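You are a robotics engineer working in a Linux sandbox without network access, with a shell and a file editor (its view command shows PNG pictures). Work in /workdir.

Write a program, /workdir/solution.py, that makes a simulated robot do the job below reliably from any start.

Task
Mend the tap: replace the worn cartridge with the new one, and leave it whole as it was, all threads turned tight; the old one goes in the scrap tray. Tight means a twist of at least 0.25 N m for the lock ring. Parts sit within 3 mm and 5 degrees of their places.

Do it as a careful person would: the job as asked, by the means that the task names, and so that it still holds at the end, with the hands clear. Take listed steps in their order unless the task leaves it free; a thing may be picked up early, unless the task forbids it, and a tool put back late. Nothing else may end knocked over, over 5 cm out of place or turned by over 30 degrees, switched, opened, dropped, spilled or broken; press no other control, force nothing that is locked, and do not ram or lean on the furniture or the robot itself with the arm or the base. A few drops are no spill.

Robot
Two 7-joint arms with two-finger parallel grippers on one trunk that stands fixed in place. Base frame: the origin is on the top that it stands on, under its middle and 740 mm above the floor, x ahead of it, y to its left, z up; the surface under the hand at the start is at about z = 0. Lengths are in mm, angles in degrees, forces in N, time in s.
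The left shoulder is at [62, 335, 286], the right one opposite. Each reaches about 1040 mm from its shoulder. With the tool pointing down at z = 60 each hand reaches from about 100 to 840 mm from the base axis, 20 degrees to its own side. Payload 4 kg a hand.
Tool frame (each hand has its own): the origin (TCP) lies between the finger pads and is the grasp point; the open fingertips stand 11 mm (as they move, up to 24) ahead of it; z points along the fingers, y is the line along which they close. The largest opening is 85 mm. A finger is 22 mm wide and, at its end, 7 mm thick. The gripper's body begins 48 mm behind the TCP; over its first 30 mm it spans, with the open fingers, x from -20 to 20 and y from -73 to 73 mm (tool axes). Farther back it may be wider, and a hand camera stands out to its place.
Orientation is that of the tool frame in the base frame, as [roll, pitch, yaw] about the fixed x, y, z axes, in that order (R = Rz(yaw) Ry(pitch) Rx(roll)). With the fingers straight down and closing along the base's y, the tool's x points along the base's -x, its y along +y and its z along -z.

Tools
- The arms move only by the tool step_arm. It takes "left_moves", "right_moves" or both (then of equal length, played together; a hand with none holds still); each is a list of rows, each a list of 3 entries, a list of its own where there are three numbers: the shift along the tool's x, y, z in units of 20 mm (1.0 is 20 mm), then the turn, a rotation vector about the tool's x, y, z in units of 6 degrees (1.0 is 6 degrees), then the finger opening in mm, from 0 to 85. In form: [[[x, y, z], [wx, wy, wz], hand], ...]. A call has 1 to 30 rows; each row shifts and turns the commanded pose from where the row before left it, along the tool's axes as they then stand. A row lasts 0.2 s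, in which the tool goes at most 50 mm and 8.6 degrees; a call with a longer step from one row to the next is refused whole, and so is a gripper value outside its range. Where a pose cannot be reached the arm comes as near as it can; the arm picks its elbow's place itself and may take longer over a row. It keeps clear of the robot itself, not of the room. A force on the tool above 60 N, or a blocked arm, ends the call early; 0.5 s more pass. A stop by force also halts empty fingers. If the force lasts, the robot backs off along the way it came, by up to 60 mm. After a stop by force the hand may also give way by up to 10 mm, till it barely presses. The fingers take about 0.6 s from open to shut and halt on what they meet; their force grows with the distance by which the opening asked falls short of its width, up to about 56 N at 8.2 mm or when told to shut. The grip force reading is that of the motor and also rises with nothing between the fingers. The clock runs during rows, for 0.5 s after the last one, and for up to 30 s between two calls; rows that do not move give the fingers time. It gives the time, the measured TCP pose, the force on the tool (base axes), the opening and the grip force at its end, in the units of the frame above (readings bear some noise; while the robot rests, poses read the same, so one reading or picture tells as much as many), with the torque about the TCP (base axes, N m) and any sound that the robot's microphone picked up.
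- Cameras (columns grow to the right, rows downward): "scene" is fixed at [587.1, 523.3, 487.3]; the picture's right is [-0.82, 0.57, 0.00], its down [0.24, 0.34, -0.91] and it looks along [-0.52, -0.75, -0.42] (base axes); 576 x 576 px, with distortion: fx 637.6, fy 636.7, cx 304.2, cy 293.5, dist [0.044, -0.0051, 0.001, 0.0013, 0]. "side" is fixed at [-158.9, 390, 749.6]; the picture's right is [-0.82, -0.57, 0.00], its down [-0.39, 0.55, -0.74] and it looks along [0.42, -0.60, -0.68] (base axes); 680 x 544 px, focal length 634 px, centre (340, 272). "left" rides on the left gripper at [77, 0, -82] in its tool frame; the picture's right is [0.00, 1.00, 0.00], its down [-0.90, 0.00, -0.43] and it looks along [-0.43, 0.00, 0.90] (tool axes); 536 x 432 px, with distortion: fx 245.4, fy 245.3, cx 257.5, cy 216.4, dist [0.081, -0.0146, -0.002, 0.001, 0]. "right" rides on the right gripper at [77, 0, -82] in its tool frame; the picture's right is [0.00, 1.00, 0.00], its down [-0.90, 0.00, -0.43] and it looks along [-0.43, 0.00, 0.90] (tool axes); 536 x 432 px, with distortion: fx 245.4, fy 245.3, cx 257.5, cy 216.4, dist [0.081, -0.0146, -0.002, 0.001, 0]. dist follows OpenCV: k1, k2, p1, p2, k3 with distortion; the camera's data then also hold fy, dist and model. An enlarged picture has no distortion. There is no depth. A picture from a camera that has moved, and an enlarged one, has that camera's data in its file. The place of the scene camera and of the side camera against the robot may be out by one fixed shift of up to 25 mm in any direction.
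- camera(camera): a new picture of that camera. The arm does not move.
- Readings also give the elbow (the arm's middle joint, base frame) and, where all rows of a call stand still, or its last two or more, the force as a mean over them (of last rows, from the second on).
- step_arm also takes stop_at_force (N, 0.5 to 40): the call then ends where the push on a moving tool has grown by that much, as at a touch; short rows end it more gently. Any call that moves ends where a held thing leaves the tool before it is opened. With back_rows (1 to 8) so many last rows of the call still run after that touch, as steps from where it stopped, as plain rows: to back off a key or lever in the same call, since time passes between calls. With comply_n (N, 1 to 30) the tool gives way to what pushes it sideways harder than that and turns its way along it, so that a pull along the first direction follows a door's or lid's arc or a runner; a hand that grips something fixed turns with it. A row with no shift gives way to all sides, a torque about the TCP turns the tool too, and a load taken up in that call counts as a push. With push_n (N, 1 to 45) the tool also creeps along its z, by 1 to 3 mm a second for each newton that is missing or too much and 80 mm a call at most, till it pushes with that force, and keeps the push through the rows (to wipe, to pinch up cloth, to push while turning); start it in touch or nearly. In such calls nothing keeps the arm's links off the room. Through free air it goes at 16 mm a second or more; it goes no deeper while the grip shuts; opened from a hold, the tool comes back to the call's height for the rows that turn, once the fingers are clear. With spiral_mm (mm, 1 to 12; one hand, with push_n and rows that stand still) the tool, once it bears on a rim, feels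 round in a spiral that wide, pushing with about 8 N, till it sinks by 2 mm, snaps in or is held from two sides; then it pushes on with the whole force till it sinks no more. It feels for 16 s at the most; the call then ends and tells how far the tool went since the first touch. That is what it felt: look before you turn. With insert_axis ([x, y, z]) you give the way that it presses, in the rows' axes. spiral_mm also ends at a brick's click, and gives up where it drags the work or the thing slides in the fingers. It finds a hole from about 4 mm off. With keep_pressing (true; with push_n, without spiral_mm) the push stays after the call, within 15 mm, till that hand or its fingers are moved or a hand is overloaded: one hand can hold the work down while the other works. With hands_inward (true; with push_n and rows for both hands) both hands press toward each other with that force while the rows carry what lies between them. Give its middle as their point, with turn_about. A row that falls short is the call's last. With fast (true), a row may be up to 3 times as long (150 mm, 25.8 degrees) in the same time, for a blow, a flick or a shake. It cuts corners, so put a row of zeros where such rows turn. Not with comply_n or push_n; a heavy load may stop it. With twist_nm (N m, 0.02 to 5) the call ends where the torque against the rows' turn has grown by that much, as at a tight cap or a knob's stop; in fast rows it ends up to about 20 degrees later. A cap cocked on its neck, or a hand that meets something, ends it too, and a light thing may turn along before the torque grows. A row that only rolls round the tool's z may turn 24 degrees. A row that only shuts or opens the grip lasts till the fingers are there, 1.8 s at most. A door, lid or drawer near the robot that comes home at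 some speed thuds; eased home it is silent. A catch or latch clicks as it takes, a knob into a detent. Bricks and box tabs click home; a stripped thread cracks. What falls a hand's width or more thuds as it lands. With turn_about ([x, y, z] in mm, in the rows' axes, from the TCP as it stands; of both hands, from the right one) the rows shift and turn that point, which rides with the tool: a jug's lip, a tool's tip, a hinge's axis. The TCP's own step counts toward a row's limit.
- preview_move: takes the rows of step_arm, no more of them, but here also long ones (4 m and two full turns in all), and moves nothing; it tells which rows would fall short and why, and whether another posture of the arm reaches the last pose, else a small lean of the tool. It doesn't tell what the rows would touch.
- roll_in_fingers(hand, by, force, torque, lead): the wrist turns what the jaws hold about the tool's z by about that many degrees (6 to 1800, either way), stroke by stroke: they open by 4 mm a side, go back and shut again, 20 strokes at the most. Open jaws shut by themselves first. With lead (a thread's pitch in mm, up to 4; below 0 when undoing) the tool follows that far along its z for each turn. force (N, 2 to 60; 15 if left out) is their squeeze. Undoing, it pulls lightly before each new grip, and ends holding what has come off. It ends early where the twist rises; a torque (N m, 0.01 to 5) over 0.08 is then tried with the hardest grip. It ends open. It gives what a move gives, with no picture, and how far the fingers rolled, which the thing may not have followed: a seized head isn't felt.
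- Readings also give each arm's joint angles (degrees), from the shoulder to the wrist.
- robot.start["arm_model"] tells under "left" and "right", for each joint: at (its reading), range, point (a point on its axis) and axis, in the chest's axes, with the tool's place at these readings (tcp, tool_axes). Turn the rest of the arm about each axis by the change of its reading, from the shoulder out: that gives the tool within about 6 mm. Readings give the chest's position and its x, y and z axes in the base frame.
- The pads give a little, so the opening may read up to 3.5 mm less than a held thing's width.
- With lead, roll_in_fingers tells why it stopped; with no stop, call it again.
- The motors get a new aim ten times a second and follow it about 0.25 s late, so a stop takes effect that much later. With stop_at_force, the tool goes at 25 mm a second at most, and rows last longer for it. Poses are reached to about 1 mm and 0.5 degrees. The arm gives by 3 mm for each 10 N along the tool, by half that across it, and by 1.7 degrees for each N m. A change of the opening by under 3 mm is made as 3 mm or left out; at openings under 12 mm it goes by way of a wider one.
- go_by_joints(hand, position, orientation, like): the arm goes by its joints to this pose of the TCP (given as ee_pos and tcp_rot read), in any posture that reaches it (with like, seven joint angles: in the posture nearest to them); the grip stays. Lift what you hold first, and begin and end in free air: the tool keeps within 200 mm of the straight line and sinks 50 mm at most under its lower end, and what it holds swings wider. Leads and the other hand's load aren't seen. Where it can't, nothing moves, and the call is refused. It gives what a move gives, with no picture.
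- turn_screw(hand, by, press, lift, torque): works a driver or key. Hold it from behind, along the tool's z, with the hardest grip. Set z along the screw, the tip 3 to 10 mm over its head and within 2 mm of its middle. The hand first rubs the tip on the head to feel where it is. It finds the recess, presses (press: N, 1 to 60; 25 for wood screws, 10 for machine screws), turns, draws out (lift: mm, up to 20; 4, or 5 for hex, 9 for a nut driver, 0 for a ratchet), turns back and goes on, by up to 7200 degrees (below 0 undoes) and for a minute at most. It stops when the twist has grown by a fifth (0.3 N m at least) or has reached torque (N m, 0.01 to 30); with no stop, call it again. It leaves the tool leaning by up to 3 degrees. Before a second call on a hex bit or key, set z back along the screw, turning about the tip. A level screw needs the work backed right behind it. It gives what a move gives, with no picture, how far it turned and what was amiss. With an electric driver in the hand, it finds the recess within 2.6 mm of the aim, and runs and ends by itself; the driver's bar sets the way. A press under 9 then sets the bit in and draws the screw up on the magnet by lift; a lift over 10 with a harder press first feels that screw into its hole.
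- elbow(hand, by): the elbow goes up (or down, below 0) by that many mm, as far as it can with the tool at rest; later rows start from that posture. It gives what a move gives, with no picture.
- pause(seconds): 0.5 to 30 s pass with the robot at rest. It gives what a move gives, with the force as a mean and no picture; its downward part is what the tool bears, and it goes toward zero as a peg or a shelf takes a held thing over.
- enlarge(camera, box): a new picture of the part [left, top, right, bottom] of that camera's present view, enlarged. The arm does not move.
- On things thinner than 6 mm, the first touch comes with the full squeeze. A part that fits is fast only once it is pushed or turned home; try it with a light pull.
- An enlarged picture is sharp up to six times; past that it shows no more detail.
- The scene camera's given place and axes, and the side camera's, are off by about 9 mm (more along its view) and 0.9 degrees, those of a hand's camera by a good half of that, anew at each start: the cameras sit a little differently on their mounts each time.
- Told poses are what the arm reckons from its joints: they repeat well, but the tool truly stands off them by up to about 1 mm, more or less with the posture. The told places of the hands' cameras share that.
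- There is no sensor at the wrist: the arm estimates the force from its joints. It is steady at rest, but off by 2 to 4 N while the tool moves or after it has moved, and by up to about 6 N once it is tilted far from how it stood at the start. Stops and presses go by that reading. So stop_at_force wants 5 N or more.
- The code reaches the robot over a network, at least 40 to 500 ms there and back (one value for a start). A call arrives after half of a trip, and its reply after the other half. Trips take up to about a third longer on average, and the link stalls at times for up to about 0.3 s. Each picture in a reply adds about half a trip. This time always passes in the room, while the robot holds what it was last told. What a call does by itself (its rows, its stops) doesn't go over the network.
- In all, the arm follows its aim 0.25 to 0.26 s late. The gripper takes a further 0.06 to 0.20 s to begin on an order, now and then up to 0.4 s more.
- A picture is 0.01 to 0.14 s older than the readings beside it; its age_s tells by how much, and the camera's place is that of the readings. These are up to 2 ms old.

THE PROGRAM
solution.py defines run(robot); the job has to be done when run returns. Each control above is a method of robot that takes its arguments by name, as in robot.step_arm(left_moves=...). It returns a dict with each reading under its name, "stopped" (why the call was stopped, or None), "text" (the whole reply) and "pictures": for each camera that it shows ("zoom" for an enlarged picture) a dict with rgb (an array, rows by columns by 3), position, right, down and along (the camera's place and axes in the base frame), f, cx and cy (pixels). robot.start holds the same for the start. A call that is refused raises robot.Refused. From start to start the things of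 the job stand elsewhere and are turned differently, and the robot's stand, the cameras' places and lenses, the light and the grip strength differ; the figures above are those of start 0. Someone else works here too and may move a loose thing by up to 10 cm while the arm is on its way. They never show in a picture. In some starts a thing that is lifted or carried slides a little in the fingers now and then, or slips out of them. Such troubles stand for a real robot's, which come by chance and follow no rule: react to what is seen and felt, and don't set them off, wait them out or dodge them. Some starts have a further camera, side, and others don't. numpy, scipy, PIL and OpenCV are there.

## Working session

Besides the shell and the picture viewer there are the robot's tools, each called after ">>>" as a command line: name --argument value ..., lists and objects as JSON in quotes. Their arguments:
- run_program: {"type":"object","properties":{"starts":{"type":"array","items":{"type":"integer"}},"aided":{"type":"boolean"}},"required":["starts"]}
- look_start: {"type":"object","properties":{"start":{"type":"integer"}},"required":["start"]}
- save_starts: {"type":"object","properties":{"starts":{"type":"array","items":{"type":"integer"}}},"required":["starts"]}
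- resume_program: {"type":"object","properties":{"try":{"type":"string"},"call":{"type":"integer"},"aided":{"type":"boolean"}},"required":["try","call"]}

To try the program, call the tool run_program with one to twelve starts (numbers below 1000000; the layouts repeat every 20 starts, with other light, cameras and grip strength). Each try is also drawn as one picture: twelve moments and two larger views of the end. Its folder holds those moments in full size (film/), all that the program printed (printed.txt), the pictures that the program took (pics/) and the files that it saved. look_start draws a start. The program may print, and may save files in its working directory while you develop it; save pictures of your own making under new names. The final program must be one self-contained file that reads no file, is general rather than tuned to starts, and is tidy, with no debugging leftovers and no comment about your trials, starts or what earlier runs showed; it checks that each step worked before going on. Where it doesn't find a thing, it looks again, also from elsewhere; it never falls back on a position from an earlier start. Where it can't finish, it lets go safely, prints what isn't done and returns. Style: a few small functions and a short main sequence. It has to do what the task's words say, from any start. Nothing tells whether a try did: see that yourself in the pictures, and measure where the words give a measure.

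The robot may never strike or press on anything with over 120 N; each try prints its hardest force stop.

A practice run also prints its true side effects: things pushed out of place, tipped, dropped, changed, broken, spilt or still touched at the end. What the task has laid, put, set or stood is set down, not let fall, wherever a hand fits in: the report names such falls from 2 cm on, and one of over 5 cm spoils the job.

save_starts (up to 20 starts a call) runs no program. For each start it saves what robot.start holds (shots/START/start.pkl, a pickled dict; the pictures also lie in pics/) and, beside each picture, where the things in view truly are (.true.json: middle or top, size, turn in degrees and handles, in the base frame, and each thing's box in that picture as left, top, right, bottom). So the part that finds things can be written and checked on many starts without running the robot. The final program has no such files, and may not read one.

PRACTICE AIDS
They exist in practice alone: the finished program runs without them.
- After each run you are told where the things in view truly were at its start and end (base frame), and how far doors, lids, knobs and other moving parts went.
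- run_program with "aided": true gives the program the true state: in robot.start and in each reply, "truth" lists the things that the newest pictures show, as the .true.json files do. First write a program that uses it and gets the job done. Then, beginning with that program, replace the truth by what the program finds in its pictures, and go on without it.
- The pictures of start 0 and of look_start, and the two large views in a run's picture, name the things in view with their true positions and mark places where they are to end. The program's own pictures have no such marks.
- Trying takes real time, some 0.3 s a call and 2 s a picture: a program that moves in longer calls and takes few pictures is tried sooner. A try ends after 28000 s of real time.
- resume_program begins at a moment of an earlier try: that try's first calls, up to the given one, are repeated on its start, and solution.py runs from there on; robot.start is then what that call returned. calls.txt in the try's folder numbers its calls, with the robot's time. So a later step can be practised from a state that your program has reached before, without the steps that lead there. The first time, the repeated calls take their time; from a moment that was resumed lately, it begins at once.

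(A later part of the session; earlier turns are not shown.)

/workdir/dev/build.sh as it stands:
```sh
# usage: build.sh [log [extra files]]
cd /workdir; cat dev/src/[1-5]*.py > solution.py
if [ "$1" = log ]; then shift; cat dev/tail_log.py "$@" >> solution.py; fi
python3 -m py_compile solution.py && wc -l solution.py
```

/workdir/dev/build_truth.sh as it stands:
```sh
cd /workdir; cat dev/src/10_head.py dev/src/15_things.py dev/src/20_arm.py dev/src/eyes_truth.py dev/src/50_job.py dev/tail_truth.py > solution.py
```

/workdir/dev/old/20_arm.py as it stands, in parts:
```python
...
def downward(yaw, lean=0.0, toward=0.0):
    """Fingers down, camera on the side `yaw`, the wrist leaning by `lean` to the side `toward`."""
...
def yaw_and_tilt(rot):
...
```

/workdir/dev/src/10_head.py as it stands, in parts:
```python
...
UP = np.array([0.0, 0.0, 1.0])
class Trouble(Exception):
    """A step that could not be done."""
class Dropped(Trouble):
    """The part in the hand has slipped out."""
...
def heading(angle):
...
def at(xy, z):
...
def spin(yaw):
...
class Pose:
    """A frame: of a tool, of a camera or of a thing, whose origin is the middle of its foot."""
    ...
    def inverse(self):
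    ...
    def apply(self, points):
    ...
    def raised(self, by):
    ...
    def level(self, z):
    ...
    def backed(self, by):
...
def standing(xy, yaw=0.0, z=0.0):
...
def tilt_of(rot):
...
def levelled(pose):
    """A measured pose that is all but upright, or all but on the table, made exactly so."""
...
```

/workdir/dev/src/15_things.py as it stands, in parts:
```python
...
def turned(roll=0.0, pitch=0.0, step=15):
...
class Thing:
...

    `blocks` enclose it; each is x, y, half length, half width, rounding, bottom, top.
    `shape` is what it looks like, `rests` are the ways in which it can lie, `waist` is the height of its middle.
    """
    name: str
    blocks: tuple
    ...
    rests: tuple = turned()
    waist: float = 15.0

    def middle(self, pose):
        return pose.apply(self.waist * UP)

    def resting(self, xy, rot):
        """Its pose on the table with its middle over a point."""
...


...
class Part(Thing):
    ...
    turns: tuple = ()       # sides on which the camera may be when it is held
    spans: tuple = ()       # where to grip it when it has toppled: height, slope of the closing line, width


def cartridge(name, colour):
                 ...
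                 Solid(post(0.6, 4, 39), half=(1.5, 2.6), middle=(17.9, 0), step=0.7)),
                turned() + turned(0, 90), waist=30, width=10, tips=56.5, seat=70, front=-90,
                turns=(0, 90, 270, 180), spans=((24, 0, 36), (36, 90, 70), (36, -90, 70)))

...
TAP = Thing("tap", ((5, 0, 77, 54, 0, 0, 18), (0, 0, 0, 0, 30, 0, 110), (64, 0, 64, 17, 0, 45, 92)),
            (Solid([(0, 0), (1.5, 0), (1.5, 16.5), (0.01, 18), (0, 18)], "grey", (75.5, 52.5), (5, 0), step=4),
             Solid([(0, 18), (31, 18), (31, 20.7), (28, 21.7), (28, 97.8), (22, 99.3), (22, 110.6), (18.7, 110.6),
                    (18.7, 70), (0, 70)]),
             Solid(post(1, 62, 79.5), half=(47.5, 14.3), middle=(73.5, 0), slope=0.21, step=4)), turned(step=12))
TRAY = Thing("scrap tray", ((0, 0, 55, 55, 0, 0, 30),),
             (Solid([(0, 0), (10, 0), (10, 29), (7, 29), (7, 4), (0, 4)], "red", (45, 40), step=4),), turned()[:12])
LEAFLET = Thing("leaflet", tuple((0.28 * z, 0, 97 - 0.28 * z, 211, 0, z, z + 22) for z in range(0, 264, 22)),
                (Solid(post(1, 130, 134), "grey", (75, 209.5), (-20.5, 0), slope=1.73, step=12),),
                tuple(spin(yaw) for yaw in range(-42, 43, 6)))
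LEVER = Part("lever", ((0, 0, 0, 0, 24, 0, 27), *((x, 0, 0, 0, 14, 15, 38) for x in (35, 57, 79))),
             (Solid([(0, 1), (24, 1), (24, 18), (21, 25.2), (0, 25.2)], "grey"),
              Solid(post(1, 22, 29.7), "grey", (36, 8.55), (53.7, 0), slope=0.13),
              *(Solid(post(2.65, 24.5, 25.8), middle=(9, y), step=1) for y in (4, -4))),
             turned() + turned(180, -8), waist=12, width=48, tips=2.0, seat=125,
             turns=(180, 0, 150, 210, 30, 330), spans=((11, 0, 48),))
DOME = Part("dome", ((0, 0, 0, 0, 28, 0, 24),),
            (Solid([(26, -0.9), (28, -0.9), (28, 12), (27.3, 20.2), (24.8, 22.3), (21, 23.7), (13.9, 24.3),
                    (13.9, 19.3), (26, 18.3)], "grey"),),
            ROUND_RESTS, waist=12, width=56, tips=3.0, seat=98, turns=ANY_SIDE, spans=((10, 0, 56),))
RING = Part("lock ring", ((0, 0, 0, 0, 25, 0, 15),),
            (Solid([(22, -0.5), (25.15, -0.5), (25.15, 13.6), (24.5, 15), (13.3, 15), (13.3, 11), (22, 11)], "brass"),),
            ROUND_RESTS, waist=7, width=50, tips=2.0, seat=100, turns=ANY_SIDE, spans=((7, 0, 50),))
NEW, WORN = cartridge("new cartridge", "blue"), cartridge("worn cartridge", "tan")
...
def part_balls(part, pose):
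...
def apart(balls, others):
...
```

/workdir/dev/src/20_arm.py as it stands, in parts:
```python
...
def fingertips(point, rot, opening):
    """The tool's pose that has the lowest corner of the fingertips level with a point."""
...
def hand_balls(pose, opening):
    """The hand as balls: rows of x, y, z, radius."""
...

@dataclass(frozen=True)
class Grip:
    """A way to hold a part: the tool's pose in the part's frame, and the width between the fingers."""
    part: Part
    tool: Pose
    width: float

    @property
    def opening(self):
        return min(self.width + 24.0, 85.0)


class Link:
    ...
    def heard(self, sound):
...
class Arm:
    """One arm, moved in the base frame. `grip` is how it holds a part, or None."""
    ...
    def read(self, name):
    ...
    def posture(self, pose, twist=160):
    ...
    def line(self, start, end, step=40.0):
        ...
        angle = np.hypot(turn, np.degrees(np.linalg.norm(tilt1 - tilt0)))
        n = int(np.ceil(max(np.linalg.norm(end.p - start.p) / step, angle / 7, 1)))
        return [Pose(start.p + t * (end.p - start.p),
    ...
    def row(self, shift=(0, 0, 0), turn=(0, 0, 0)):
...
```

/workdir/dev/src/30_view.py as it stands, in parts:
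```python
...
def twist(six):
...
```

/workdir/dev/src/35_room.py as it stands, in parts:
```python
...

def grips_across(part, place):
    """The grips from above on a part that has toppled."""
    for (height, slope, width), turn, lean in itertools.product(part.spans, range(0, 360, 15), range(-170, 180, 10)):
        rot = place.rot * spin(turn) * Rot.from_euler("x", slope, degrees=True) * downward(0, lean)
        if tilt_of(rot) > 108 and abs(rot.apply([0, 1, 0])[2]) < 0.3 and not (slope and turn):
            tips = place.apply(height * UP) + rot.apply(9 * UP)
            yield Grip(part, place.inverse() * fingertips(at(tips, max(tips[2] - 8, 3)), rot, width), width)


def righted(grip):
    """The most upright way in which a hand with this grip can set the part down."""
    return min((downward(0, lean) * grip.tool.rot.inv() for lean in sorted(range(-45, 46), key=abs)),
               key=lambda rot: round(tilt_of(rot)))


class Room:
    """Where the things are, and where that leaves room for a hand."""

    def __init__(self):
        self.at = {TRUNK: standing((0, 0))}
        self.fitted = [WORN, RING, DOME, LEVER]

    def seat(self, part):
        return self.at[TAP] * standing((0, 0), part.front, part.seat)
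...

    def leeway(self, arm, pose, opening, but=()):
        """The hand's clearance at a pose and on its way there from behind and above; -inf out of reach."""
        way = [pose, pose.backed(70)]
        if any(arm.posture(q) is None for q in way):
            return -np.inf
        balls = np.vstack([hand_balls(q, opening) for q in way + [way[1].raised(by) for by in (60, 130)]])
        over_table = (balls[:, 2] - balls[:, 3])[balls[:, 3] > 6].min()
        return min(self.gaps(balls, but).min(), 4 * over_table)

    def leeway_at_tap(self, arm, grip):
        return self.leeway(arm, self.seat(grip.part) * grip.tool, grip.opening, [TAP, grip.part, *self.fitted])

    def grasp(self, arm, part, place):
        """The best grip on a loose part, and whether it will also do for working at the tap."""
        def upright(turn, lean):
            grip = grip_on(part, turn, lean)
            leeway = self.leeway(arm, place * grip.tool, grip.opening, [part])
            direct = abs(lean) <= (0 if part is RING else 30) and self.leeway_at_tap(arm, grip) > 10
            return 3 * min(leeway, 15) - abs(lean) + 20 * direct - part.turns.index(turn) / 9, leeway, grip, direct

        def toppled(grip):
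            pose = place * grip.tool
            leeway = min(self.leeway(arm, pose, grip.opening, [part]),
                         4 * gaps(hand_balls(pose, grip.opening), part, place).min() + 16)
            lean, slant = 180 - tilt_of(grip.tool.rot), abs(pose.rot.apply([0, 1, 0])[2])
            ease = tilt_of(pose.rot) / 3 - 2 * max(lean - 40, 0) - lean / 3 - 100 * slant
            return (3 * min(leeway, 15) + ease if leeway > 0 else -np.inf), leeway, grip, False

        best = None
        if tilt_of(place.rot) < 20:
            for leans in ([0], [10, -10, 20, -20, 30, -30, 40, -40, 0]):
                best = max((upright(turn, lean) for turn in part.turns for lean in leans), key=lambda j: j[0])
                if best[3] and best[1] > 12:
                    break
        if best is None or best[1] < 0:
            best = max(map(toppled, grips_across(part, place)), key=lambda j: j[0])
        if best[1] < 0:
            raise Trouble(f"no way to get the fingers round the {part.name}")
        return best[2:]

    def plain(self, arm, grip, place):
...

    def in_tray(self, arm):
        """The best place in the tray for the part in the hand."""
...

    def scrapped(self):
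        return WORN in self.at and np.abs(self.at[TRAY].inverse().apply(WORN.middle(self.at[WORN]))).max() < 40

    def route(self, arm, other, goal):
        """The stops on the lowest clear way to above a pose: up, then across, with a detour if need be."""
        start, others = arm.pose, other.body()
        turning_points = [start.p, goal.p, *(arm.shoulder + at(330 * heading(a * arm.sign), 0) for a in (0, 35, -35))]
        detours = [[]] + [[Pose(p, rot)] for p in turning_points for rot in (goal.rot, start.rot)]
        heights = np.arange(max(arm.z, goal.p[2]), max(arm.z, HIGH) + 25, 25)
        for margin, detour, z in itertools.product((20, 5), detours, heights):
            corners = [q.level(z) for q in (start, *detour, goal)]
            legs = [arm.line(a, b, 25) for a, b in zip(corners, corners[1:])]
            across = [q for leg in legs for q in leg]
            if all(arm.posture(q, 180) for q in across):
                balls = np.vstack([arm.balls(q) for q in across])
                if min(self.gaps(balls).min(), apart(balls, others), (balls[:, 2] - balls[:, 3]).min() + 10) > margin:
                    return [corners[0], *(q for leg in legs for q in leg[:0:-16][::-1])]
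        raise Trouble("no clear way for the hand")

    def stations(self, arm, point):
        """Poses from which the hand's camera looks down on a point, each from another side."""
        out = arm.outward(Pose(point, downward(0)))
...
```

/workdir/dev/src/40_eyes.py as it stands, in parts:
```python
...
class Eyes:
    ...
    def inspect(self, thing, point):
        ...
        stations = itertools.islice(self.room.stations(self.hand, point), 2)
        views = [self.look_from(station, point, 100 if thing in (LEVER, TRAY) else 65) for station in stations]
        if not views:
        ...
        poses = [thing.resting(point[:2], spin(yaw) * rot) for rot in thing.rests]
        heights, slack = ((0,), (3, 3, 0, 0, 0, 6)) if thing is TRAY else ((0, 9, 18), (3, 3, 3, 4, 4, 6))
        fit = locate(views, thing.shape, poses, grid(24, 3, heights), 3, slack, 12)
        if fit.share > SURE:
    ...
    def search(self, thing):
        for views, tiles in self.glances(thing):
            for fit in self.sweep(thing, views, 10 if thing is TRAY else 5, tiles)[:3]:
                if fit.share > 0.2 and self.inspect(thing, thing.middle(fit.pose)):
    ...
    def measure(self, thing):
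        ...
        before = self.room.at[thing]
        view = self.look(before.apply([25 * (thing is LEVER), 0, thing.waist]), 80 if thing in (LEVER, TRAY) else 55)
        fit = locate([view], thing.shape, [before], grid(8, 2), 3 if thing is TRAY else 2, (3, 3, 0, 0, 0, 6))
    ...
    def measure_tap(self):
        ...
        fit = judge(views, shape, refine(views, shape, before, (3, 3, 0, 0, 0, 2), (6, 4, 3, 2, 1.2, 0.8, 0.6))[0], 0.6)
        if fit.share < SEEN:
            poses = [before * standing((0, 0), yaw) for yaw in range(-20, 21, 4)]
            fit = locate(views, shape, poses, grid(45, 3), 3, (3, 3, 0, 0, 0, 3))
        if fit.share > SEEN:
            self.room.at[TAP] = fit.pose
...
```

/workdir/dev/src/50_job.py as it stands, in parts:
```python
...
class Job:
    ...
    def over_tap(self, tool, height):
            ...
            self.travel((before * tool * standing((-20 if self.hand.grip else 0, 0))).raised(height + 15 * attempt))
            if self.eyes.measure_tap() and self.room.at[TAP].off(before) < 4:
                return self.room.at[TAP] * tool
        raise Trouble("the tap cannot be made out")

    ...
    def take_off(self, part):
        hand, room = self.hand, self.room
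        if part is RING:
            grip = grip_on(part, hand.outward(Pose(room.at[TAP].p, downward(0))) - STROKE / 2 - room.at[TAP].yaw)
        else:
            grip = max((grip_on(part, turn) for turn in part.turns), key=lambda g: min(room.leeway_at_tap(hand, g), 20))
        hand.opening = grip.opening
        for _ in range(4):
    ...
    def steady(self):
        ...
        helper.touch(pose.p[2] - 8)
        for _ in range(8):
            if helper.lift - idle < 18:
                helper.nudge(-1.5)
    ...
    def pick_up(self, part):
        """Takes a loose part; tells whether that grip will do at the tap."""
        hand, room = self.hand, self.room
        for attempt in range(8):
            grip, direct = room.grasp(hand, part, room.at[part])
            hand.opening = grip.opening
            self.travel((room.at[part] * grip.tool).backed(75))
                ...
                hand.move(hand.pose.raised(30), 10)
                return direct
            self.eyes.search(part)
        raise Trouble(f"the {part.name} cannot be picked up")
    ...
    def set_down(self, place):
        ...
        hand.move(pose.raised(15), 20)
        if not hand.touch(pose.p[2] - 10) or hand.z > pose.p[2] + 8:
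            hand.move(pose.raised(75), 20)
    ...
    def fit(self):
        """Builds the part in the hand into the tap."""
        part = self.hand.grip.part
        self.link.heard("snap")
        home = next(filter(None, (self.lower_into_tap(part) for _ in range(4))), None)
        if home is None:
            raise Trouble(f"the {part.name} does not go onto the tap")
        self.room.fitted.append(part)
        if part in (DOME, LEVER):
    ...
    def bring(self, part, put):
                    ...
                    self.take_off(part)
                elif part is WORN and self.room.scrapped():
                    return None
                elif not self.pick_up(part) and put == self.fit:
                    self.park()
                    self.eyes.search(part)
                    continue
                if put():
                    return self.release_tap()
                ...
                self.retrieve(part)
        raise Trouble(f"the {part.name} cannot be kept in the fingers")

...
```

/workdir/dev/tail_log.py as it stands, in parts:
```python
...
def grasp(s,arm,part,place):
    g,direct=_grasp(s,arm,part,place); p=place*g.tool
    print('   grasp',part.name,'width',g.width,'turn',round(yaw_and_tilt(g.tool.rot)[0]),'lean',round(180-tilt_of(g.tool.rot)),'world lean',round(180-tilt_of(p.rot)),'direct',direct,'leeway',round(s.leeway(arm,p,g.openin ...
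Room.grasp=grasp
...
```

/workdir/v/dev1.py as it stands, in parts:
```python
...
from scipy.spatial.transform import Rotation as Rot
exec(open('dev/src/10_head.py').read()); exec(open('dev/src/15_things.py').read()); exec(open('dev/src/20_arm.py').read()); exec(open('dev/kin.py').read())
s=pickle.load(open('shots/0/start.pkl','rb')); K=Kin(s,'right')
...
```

```bash
cd /workdir && cp -r dev/src dev/old/src3 && python3 - <<'EOF'
def sub(p,*pairs):
    s=open(p).read()
    for a,b in pairs:
        assert s.count(a)==1,(p,a,s.count(a))
        s=s.replace(a,b)
    open(p,'w').write(s)

sub('dev/src/15_things.py',
('''    `shape` is what it looks like, `rests` are the ways in which it can lie, `waist` is the height of its middle.
''','''    `shape` is what it looks like, `rests` are the ways in which it can lie, `waist` is the height of its middle
    and `extent` is how far from there a picture has to reach.
'''),
('''    waist: float = 15.0

''','''    waist: float = 15.0
    extent: float = 90.0

'''),
('''    spans: tuple = ()       # where to grip it when it has toppled: height, slope of the closing line, width
''','''    spans: tuple = ()       # where to grip it when it has toppled: height, slope of the closing line, width
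    recovers: float = 50.0  # tilt from which it drops back on its foot
'''),
('''turned() + turned(0, 90), waist=30, width=10,''','''turned() + turned(0, 90), waist=30, extent=55, width=10,'''),
('''(36, -90, 70)))''','''(36, -90, 70)), recovers=12)'''),
('''spans=((11, 0, 48),))''','''spans=((11, 0, 48),), recovers=63)'''),
('''ROUND_RESTS, waist=12, width=56''','''ROUND_RESTS, waist=12, extent=55, width=56'''),
('''ROUND_RESTS, waist=7, width=50''','''ROUND_RESTS, waist=7, extent=55, width=50'''),
)
sub('dev/src/20_arm.py',
('''    """A way to hold a part: the tool's pose in the part's frame, and the width between the fingers."""
    part: Part
    tool: Pose
    width: float
''','''    """A way to hold a part: the tool's pose in the part's frame, and the width between the fingers.

    `direct` says that the part can be built into the tap with this grip.
    """
    part: Part
    tool: Pose
    width: float
    direct: bool = False
'''),
('angle / 7, 1','angle / 6.5, 1'),
('''@dataclass(frozen=True)
class Grip:''','''def over_table(balls):
    """The height over the table of all but the fingertips."""
    return (balls[:, 2] - balls[:, 3])[balls[:, 3] > 6].min()


@dataclass(frozen=True)
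class Grip:'''),
)
s=open('dev/src/35_room.py').read()
a=s.index('def grips_across'); b=s.index('class Room')
s=s[:a]+'''def grips_across(part, place):
    """The grips from above on a part that has toppled."""
    for (height, slope, width), turn, lean in itertools.product(part.spans, range(0, 360, 15), range(-175, 180, 7)):
        rot = place.rot * spin(turn) * Rot.from_euler("x", slope, degrees=True) * downward(0, lean)
        if tilt_of(rot) > 112 and abs(rot.apply([0, 1, 0])[2]) < 0.3 and not (slope and turn):
            tips = place.apply(height * UP) + rot.apply(9 * UP)
            yield Grip(part, place.inverse() * fingertips(at(tips, max(tips[2] - 8, 3)), rot, width), width)


def righted(grip):
    """The most upright way in which a hand with this grip can set the part down so that it does not fall back."""
    part, rests = grip.part, np.array([tilt_of(rot) for rot in grip.part.rests])

    def fault(rot):
        tilt = tilt_of(rot)
        return round(tilt if tilt < part.recovers else 60 + tilt / 6 + 2 * np.abs(rests - tilt).min())

    ways = sorted((downward(0, lean) * grip.tool.rot.inv() for lean in sorted(range(-62, 63, 2), key=abs)), key=fault)
    return next((rot for rot in ways if over_table(hand_balls(part.resting(np.zeros(2), rot) * grip.tool, 85)) > 6),
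                ways[0])


'''+s[b:]
a=s.index('    def leeway(self'); b=s.index('    def in_tray')
s=s[:a]+'''    def leeway(self, arm, pose, opening, but=()):
        """The hand's clearance at a pose and on its way there from behind and above; -inf out of reach."""
        way = [pose, pose.backed(70), pose.backed(70).raised(60)]
        if any(arm.posture(q) is None for q in way):
            return -np.inf
        balls = np.vstack([hand_balls(q, opening) for q in way + [way[-1].raised(70)]])
        return min(self.gaps(balls, but).min(), 4 * over_table(balls))

    def leeway_at_tap(self, arm, grip):
        return self.leeway(arm, self.seat(grip.part) * grip.tool, grip.opening, [TAP, grip.part, *self.fitted])

    def grasp_upright(self, arm, part, place, leans):
        """The best grip from above on a part that stands, if there is any."""
        rated = []
        for turn, lean in itertools.product(part.turns, leans):
            grip = grip_on(part, turn, lean)
            leeway = self.leeway(arm, place * grip.tool, grip.opening, [part])
            if leeway > 0:
                direct = abs(lean) <= (0 if part is RING else 30) and self.leeway_at_tap(arm, grip) > 10
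                score = 3 * min(leeway, 15) - abs(lean) + 20 * direct - part.turns.index(turn) / 9
                rated.append((score, replace(grip, direct=direct)))
        return max(rated, key=lambda pair: pair[0], default=(0, None))[1]

    def grasp_toppled(self, arm, part, place):
        """The grip with which a part can best be set upright, if there is any."""
        rated = []
        for grip in grips_across(part, place):
            pose = place * grip.tool
            leeway = min(self.leeway(arm, pose, grip.opening, [part]),
                         4 * gaps(hand_balls(pose, grip.opening), part, place).min() + 16)
            if leeway > 0:
                rot, slant = righted(grip), abs(pose.rot.apply([0, 1, 0])[2])
                ease = min(tilt_of(pose.rot), tilt_of(rot * grip.tool.rot)) / 2 - 100 * slant
                rated.append((3 * min(leeway, 15) + ease - tilt_of(rot), grip))
        return max(rated, key=lambda pair: pair[0], default=(0, None))[1]

    def grasp(self, arm, part, place):
        upright = tilt_of(place.rot) < 20 and self.grasp_upright(arm, part, place, range(-40, 41, 10))
        return upright or self.grasp_toppled(arm, part, place)

    def handy(self, arm, part, place):
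        """Whether a part can be taken from a place straight to the tap, or else be set more upright."""
        if tilt_of(place.rot) > part.recovers:
            grip = self.grasp_toppled(arm, part, place)
            return grip and tilt_of(righted(grip)) < tilt_of(place.rot) - 45
        place, grips = standing(place.p, place.yaw), (grip_on(part, turn) for turn in part.turns)
        return any(min(self.leeway(arm, place * g.tool, g.opening), self.leeway_at_tap(arm, g)) > 20 for g in grips)

    def spot(self, arm, free):
        """A free place near the tap for the part in the hand, where it is easy to take again."""
        grip, part, rot = arm.grip, arm.grip.part, righted(arm.grip)
        places = np.array(list(itertools.product(range(100, 620, 20), range(-640, int(self.at[TAP].p[1]), 20))), float)
        balls = np.c_[places, np.full(len(places), 20), np.zeros(len(places))]
        reach, space = np.linalg.norm(places - arm.shoulder[:2], axis=1), self.gaps(balls)
        cost = np.linalg.norm(places - self.at[TAP].p[:2], axis=1) + np.maximum(340 - reach, 0) / 2
        cost += 2 * np.maximum(170 - gaps(balls, LEAFLET, self.at[LEAFLET]), 0)
        for elbow_room in (80, 60):
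            for xy in places[[i for i in np.argsort(cost) if space[i] > elbow_room and 270 < reach[i] < 600]]:
                for turn in (0, 30, -30, 60, -60, 90, -90, 135, -135, 180):
                    yaw = self.seat(part).yaw + turn - yaw_and_tilt(rot * downward(0))[0]
                    place = levelled(part.resting(xy, spin(yaw) * rot))
                    body = part_balls(part, place)
                    if (free(body) and self.gaps(body).min() > elbow_room - 40
                            and self.leeway(arm, place * grip.tool, grip.opening) > 20 and self.handy(arm, part, place)):
                        return place
        raise Trouble(f"no free place for the {part.name}")

'''+s[b:]
a=s.index('    def route'); b=s.index('    def stations')
s=s[:a]+'''    def route(self, arm, other, goal):
        """The stops on a clear way to above a pose: up or down, then across, with a detour if need be."""
        start, others, top = arm.pose, other.body(), max(arm.z, goal.p[2])
        turning_points = [start.p, goal.p, *(arm.shoulder + at(330 * heading(a * arm.sign), 0) for a in (0, 35, -35))]
        detours = [[]] + [[Pose(p, rot)] for p in turning_points for rot in (goal.rot, start.rot)]
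        heights = np.r_[top:max(top, HIGH) + 25:25, top - 25:min(arm.z, goal.p[2]):-25]
        for margin, detour, z in itertools.product((20, 5), detours, heights):
            corners = [q.level(z) for q in (start, *detour, goal)]
            legs = [arm.line(a, b, 25) for a, b in zip(corners, corners[1:])]
            way = [q for leg in legs for q in leg]
            way += [end.level(h) for end in (start, goal) for h in np.arange(z, end.p[2], 25)]
            if all(arm.posture(q, 180) for q in way):
                balls = np.vstack([arm.balls(q) for q in way])
                if min(self.gaps(balls).min(), apart(balls, others), (balls[:, 2] - balls[:, 3]).min() + 10) > margin:
                    return [corners[0], *(q for leg in legs for q in leg[:0:-16][::-1])]
        raise Trouble("no clear way for the hand")

'''+s[b:]
s=s.replace('''    def scrapped(self):''','''    def lies_clear(self, part):
        return self.gaps(part_balls(part, self.at[part]), [part]).min() > 30

    def scrapped(self):''')
open('dev/src/35_room.py','w').write(s)

sub('dev/src/40_eyes.py',
('''self.look_from(station, point, 100 if thing in (LEVER, TRAY) else 65)''','''self.look_from(station, point, thing.extent + 12)'''),
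('''        heights, slack = ((0,), (3, 3, 0, 0, 0, 6)) if thing is TRAY else ((0, 9, 18), (3, 3, 3, 4, 4, 6))
        fit = locate(views, thing.shape, poses''','''        heights, slack = ((0, 9, 18), (3, 3, 3, 4, 4, 6)) if isinstance(thing, Part) else ((0,), (3, 3, 0, 0, 0, 6))
        fit = locate(views, self.room.shape(thing), poses'''),
('10 if thing is TRAY else 5','5 if isinstance(thing, Part) else 10'),
('''thing.waist]), 80 if thing in (LEVER, TRAY) else 55)''','''thing.waist]), thing.extent)'''),
('''        if fit.share < SEEN:
            poses = [before * standing((0, 0), yaw) for yaw in range(-20, 21, 4)]
            fit = locate(views, shape, poses, grid(45, 3), 3, (3, 3, 0, 0, 0, 3))
''',''),
)
sub('dev/src/50_job.py',
('''            if self.eyes.measure_tap() and self.room.at[TAP].off(before) < 4:
                return self.room.at[TAP] * tool
''','''            seen = self.eyes.measure_tap()
            if seen and self.room.at[TAP].off(before) < 4:
                return self.room.at[TAP] * tool
            if not seen and attempt % 2:
                self.eyes.search(TAP)
'''),
('''        """Takes a loose part; tells whether that grip will do at the tap."""
        hand, room = self.hand, self.room
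        for attempt in range(8):
            grip, direct = room.grasp(hand, part, room.at[part])
''','''        hand, room = self.hand, self.room
        for _ in range(8):
            grip = room.grasp(hand, part, room.at[part])
            if grip is None:
                raise Trouble(f"no way to get the fingers round the {part.name}")
'''),
('                return direct\n','                return\n'),
('hand.z > pose.p[2] + 8:','hand.z > pose.p[2] + 11:'),
('''        """Builds the part in the hand into the tap."""
        part = self.hand.grip.part
        self.link.heard("snap")
        home = next(filter(None, (self.lower_into_tap(part) for _ in range(4))), None)
        if home is None:
            raise Trouble(f"the {part.name} does not go onto the tap")
''','''        """Builds the part in the hand into the tap, or sets it down for a better grip and says False."""
        part = self.hand.grip.part
        self.link.heard("snap")
        home = self.hand.grip.direct and (self.lower_into_tap(part) or self.lower_into_tap(part))
        if not home:
            self.park()
            self.eyes.search(part)
            return False
'''),
('''        for _ in range(8):
            try:''','''        for _ in range(12):
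            try:'''),
('''                elif part is WORN and self.room.scrapped():
                    return None
                elif not self.pick_up(part) and put == self.fit:
                    self.park()
                    self.eyes.search(part)
                    continue
''','''                elif put == self.scrap and self.room.scrapped() or put == self.park and self.room.lies_clear(part):
                    return None
                else:
                    self.pick_up(part)
'''),
('''raise Trouble(f"the {part.name} cannot be kept in the fingers")''','''raise Trouble(f"the {part.name} cannot be brought to its place")'''),
)
sub('dev/tail_log.py',
('''    g,direct=_grasp(s,arm,part,place); p=place*g.tool
''','''    t=_time.process_time(); g=_grasp(s,arm,part,place)
    if not g: print('   grasp',part.name,'NONE',show(part,place)); return g
    p=place*g.tool; direct=g.direct
'''),
('''round(s.leeway(arm,p,g.opening,[part]))); return g,direct''','''round(s.leeway(arm,p,g.opening,[part])),'righted',round(tilt_of(righted(g))),f'cpu {_time.process_time()-t:.0f}'); return g'''),
)
EOF
cat > dev/tail_drop.py <<'EOF'


# ================= development only: lets parts fall on purpose
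import zlib
DROP=dict(mode='tap',times=2)
D.dropped={}
def _let_fall(job):
    h=job.hand; g=h.grip; held=h.pose*g.tool.inverse()
    print('   DROP',g.part.name,'from',np.r_[held.p,held.yaw],'rel tap',job.room.at[TAP].inverse().apply(held.p))
    h.jaws(g.width+7); h.play([h.row()]*5); h.jaws(0)
    raise Dropped(f'the {g.part.name} was let fall')
def _carry(name):
    f=getattr(Job,name)
    def g(self):
        h=self.hand; part=h.grip.part; key=(part.name,D.step); rng=D.rng
        if name==D.step and D.dropped.get(key,0)<DROP['times'] and 180-tilt_of(h.grip.tool.rot)<12 and self.room.leeway_at_tap(h,h.grip)>10:
            D.dropped[key]=D.dropped.get(key,0)+1
            off=rng.choice([0,0,4,10,20,35])*heading(rng.uniform(0,360)) if DROP['mode']=='tap' else rng.uniform(60,220)*heading(rng.uniform(130,260))
            low=122 if 'cartridge' in part.name else 146
            goal=self.room.at[TAP]*standing(off,part.front,low+rng.uniform(0,45))*h.grip.tool
            self.travel(goal); _let_fall(self)
        return f(self)
    g.__name__=name; setattr(Job,name,g)
for n in ('park','scrap','fit'): _carry(n)
_bring=Job.bring
def bring(self,part,put):
    if not hasattr(D,'rng'): D.rng=np.random.default_rng(zlib.crc32(np.asarray(self.link.robot.start['pictures']['scene']['rgb']).tobytes()))
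    D.step=put.__name__; return _bring(self,part,put)
Job.bring=bring
_retrieve=Job.retrieve
def retrieve(self,part):
    h,e,room=self.hand,self.eyes,self.room
    if part in room.fitted: room.fitted.remove(part)
    h.opening=85.0; h.move(h.pose.level(max(h.z,260))); self.release_tap()
    self.travel(next(room.stations(h,room.at[TAP].p))); D.tag='peek'; e.look()
    t=D.T[TN[part]]; c=np.array(t['centre']); rel=room.at[TAP].inverse().apply(c)
    print('   LANDED',part.name,'rel',rel,'yaw',t['yaw'],'tilt',t['tilt'])
    if c[2]>60 or 8<t['tilt']<80 or 100<t['tilt']<168 or gaps(np.r_[c,0][None],TAP,room.at[TAP])[0]<30:
        point=at(room.at[TAP].p,125) if c[2]>60 else c; D.tag='odd:'+part.name
        for q in itertools.islice(room.stations(h,point),4): e.look_from(q,point,100 if part is LEVER else 75)
    if c[2]>60 and DROP.get('cheat',True):
        if t['tilt']<8:
            room.at[part]=true(part); room.at[part]=Pose(room.at[part].p+(room.at[TAP].p-true(TAP).p),room.at[part].rot); return
        if part is LEVER: c=at(room.at[TAP].p,128)
        for dz in (0,-10,-20):
            pose=fingertips(c+(dz-4)*UP,downward(room.at[TAP].yaw+(180 if part is LEVER else 0)),50); h.opening=85.0
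            self.travel(pose.raised(75)); h.touch(pose.p[2]); h.jaws(0)
            if h.read('opening')>12: break
            h.jaws(85); h.move(pose.raised(75))
        h.move(h.pose.raised(70),10); h.move(Pose(at(room.at[TAP].p[:2]+[60,-170],h.z),h.pose.rot),20); h.touch(15); h.jaws(85)
    return _retrieve(self,part)
Job.retrieve=retrieve
EOF
bash dev/build.sh log dev/tail_drop.py
cat > v/e2.py <<'EOF'
import sys; sys.path.insert(0,'/workdir/dev')
from vis import *
log=load('/workdir/runs/025_start122'); l=log[-1]
room=Room(); room.at.update({PARTS[n]:twist(np.array(v)) for n,v in l['at'].items() if n in PARTS}); room.fitted=[WORN,RING]
class L: reading={}
def arm(side,pose,j7=0):
    a=Arm(L,side); L.reading.update({f'{side}_ee_pos':pose.p,f'{side}_tcp_rot':pose.rot.as_euler('xyz',degrees=True),f'{side}_joint angles':a.posture(pose,180),f'{side}_opening':85,f'{side}_elbow':a.shoulder+[0,0,400]}); return a
other=arm('left',REST['left'])
for part,rot in ((DOME,turned(180)[0]),(RING,turned(180)[0]),(LEVER,turned(180,-8)[3]),(LEVER,turned(180,-8)[9]),(NEW,turned(0,90)[0]),(NEW,turned(0,90)[7]),(NEW,turned(0,90)[14])):
    keep=dict(room.at); room.at.pop(DOME,None); room.at.pop(part,None)
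    place=part.resting(np.array([298.,-344]),rot); a=arm('right',l['tool'])
    for stage in range(4):
        t=time.time(); room.at[part]=place; g=room.grasp(a,part,place)
        if g is None: print('none'); break
        if g.direct: break
        p=place*g.tool; a.opening=g.opening; a.grip=None
        try: r1=len(room.route(a,other,p.backed(75)))
        except Trouble: r1='FAIL'
        del room.at[part]; a=arm('right',p.raised(30)); a.grip=g; t1=time.time()-t
        new=room.spot(a,lambda b:True); q=new*g.tool
        try: r2=len(room.route(a,other,q.raised(45)))
        except Trouble: r2='FAIL'
        a=arm('right',q.backed(75)); room.at[part]=new
        try: r3=len(room.route(a,other,next(room.stations(a,new.p))))
        except Trouble: r3='FAIL'
        a=arm('right',next(room.stations(a,new.p)))
        print(part.name,'tilt',round(tilt_of(place.rot)),'w',g.width,'lean',round(180-tilt_of(p.rot)),'-> tilt',round(tilt_of(new.rot)),'lean',round(180-tilt_of(q.rot)),'at',part.middle(new),'routes',r1,r2,r3,f'cpu {t1:.0f} {time.time()-t-t1:.0f}')
        place=new if tilt_of(new.rot)>part.recovers else standing(new.p,new.yaw)
    room.at=keep
EOF
export OMP_NUM_THREADS=1 OPENBLAS_NUM_THREADS=1; timeout 550 python3 v/e2.py
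```

```text
1505 solution.py
dome tilt 180 w 56 lean 47 -> tilt 91 lean 42 at [ 320.   -440.     27.99] routes 2 2 3 cpu 1 1
dome tilt 91 w 56 lean 49 -> tilt 0 lean 42 at [ 320. -440.   12.] routes 3 2 4 cpu 1 0
lock ring tilt 180 w 50 lean 47 -> tilt 91 lean 42 at [ 320.   -440.     25.24] routes 2 2 3 cpu 1 0
lock ring tilt 91 w 50 lean 49 -> tilt 0 lean 42 at [ 320. -440.    7.] routes 4 2 4 cpu 0 0
lever tilt 172 w 48 lean 68 -> tilt 57 lean 62 at [ 320.   -220.     61.19] routes 2 3 2 cpu 1 0
lever tilt 172 w 48 lean 68 -> tilt 57 lean 62 at [ 300.  -200.    61.4] routes 2 3 2 cpu 1 0
new cartridge tilt 90 w 36 lean 34 -> tilt 0 lean 56 at [ 320. -440.   30.] routes 2 2 4 cpu 1 0
new cartridge tilt 90 w 36 lean 48 -> tilt 0 lean 42 at [ 320. -440.   30.] routes 3 5 2 cpu 1 0
new cartridge tilt 90 w 36 lean 1 -> tilt 91 lean 0 at [ 320.   -440.     20.15] routes 4 3 3 cpu 1 1
new cartridge tilt 91 w 36 lean 49 -> tilt 0 lean 42 at [ 320. -440.   30.] routes 3 2 3 cpu 1 0
```

>>> run_program --starts '[1,6,14]' --aided true

```text
start 1: the program ran to its end; ended at 399 s after 171 calls; force stops 0; side effects: none; picture: runs/026_start1/film.png
truly, at the start (base frame, mm): new cartridge middle [140.0, -98.0, 36.0], turned 88.0 degrees; dome cover middle [290.0, 50.0, 110.0], turned -90.0 degrees; tap lever middle [290.0, 84.0, 144.0], turned -90.0 degrees; faucet scrap top [270.0, 295.0, 4.0], turned -90.0 degrees; leaflet middle [513.0, 62.0, 133.0], turned -93.0 degrees; tap body middle [290.0, 78.0, 55.0], turned -90.0 degrees; scrap tray middle [270.0, 295.0, 15.0], turned -90.0 degrees
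truly, at the end (base frame, mm): new cartridge middle [140.0, -98.0, 36.0], turned 88.0 degrees; lock ring middle [290.0, 50.0, 107.0], turned -90.0 degrees; dome cover middle [290.0, 50.0, 110.0], turned -90.0 degrees; tap lever middle [343.0, 72.0, 30.0], turned -35.0 degrees; worn cartridge middle [291.0, 50.0, 105.0], turned -90.0 degrees; faucet scrap top [270.0, 295.0, 4.0], turned -90.0 degrees; scrap tray middle [270.0, 295.0, 15.0], turned -90.0 degrees; tap body middle [290.0, 78.0, 55.0], turned -90.0 degrees; leaflet middle [518.0, 62.0, 133.0], turned -93.0 degrees
Stopped: no clear way for the hand. Not done: park the lever, park the dome, park the lock ring, scrap the worn cartridge, fit the new cartridge, fit the lock ring, fit the dome, fit the lever

start 6: the program ran to its end; ended at 544 s after 272 calls; force stops 0; side effects: none; picture: runs/026_start6/film.png
truly, at the start (base frame, mm): new cartridge middle [278.0, -189.0, 36.0], turned 61.0 degrees; dome cover middle [290.0, 0.0, 110.0], turned -90.0 degrees; tap lever middle [290.0, 34.0, 144.0], turned -90.0 degrees; faucet scrap top [270.0, 245.0, 4.0], turned -90.0 degrees; leaflet middle [550.0, -25.0, 133.0], turned -86.0 degrees; scrap tray middle [270.0, 245.0, 15.0], turned -90.0 degrees; tap body middle [290.0, 28.0, 55.0], turned -90.0 degrees
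truly, at the end (base frame, mm): 
Stopped: no clear way for the hand. Not done: park the dome, park the lock ring, scrap the worn cartridge, fit the new cartridge, fit the lock ring, fit the dome, fit the lever

start 14: the program ran to its end; ended at 729 s after 338 calls; force stops 0; side effects: none; picture: runs/026_start14/film.png
truly, at the start (base frame, mm): new cartridge middle [433.0, -124.0, 36.0], turned -37.0 degrees; dome cover middle [290.0, 0.0, 110.0], turned -90.0 degrees; tap lever middle [290.0, 34.0, 144.0], turned -90.0 degrees; faucet scrap top [270.0, 245.0, 4.0], turned -90.0 degrees; leaflet middle [637.0, 92.0, 133.0], turned -82.0 degrees; tap body middle [290.0, 28.0, 55.0], turned -90.0 degrees; scrap tray middle [270.0, 245.0, 15.0], turned -90.0 degrees
truly, at the end (base frame, mm): new cartridge middle [433.0, -124.0, 36.0], turned -37.0 degrees; lock ring middle [290.0, 0.0, 107.0], turned -90.0 degrees; dome cover middle [339.0, -178.0, 25.0], turned -99.0 degrees; tap lever middle [380.0, -185.0, 18.0], turned 167.0 degrees; worn cartridge middle [291.0, 0.0, 105.0], turned -90.0 degrees; faucet scrap top [270.0, 245.0, 4.0], turned -90.0 degrees; leaflet middle [637.0, 92.0, 133.0], turned -82.0 degrees; tap body middle [290.0, 28.0, 55.0], turned -90.0 degrees
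Stopped: no clear way for the hand. Not done: park the dome, park the lock ring, scrap the worn cartridge, fit the new cartridge, fit the lock ring, fit the dome, fit the lever
```

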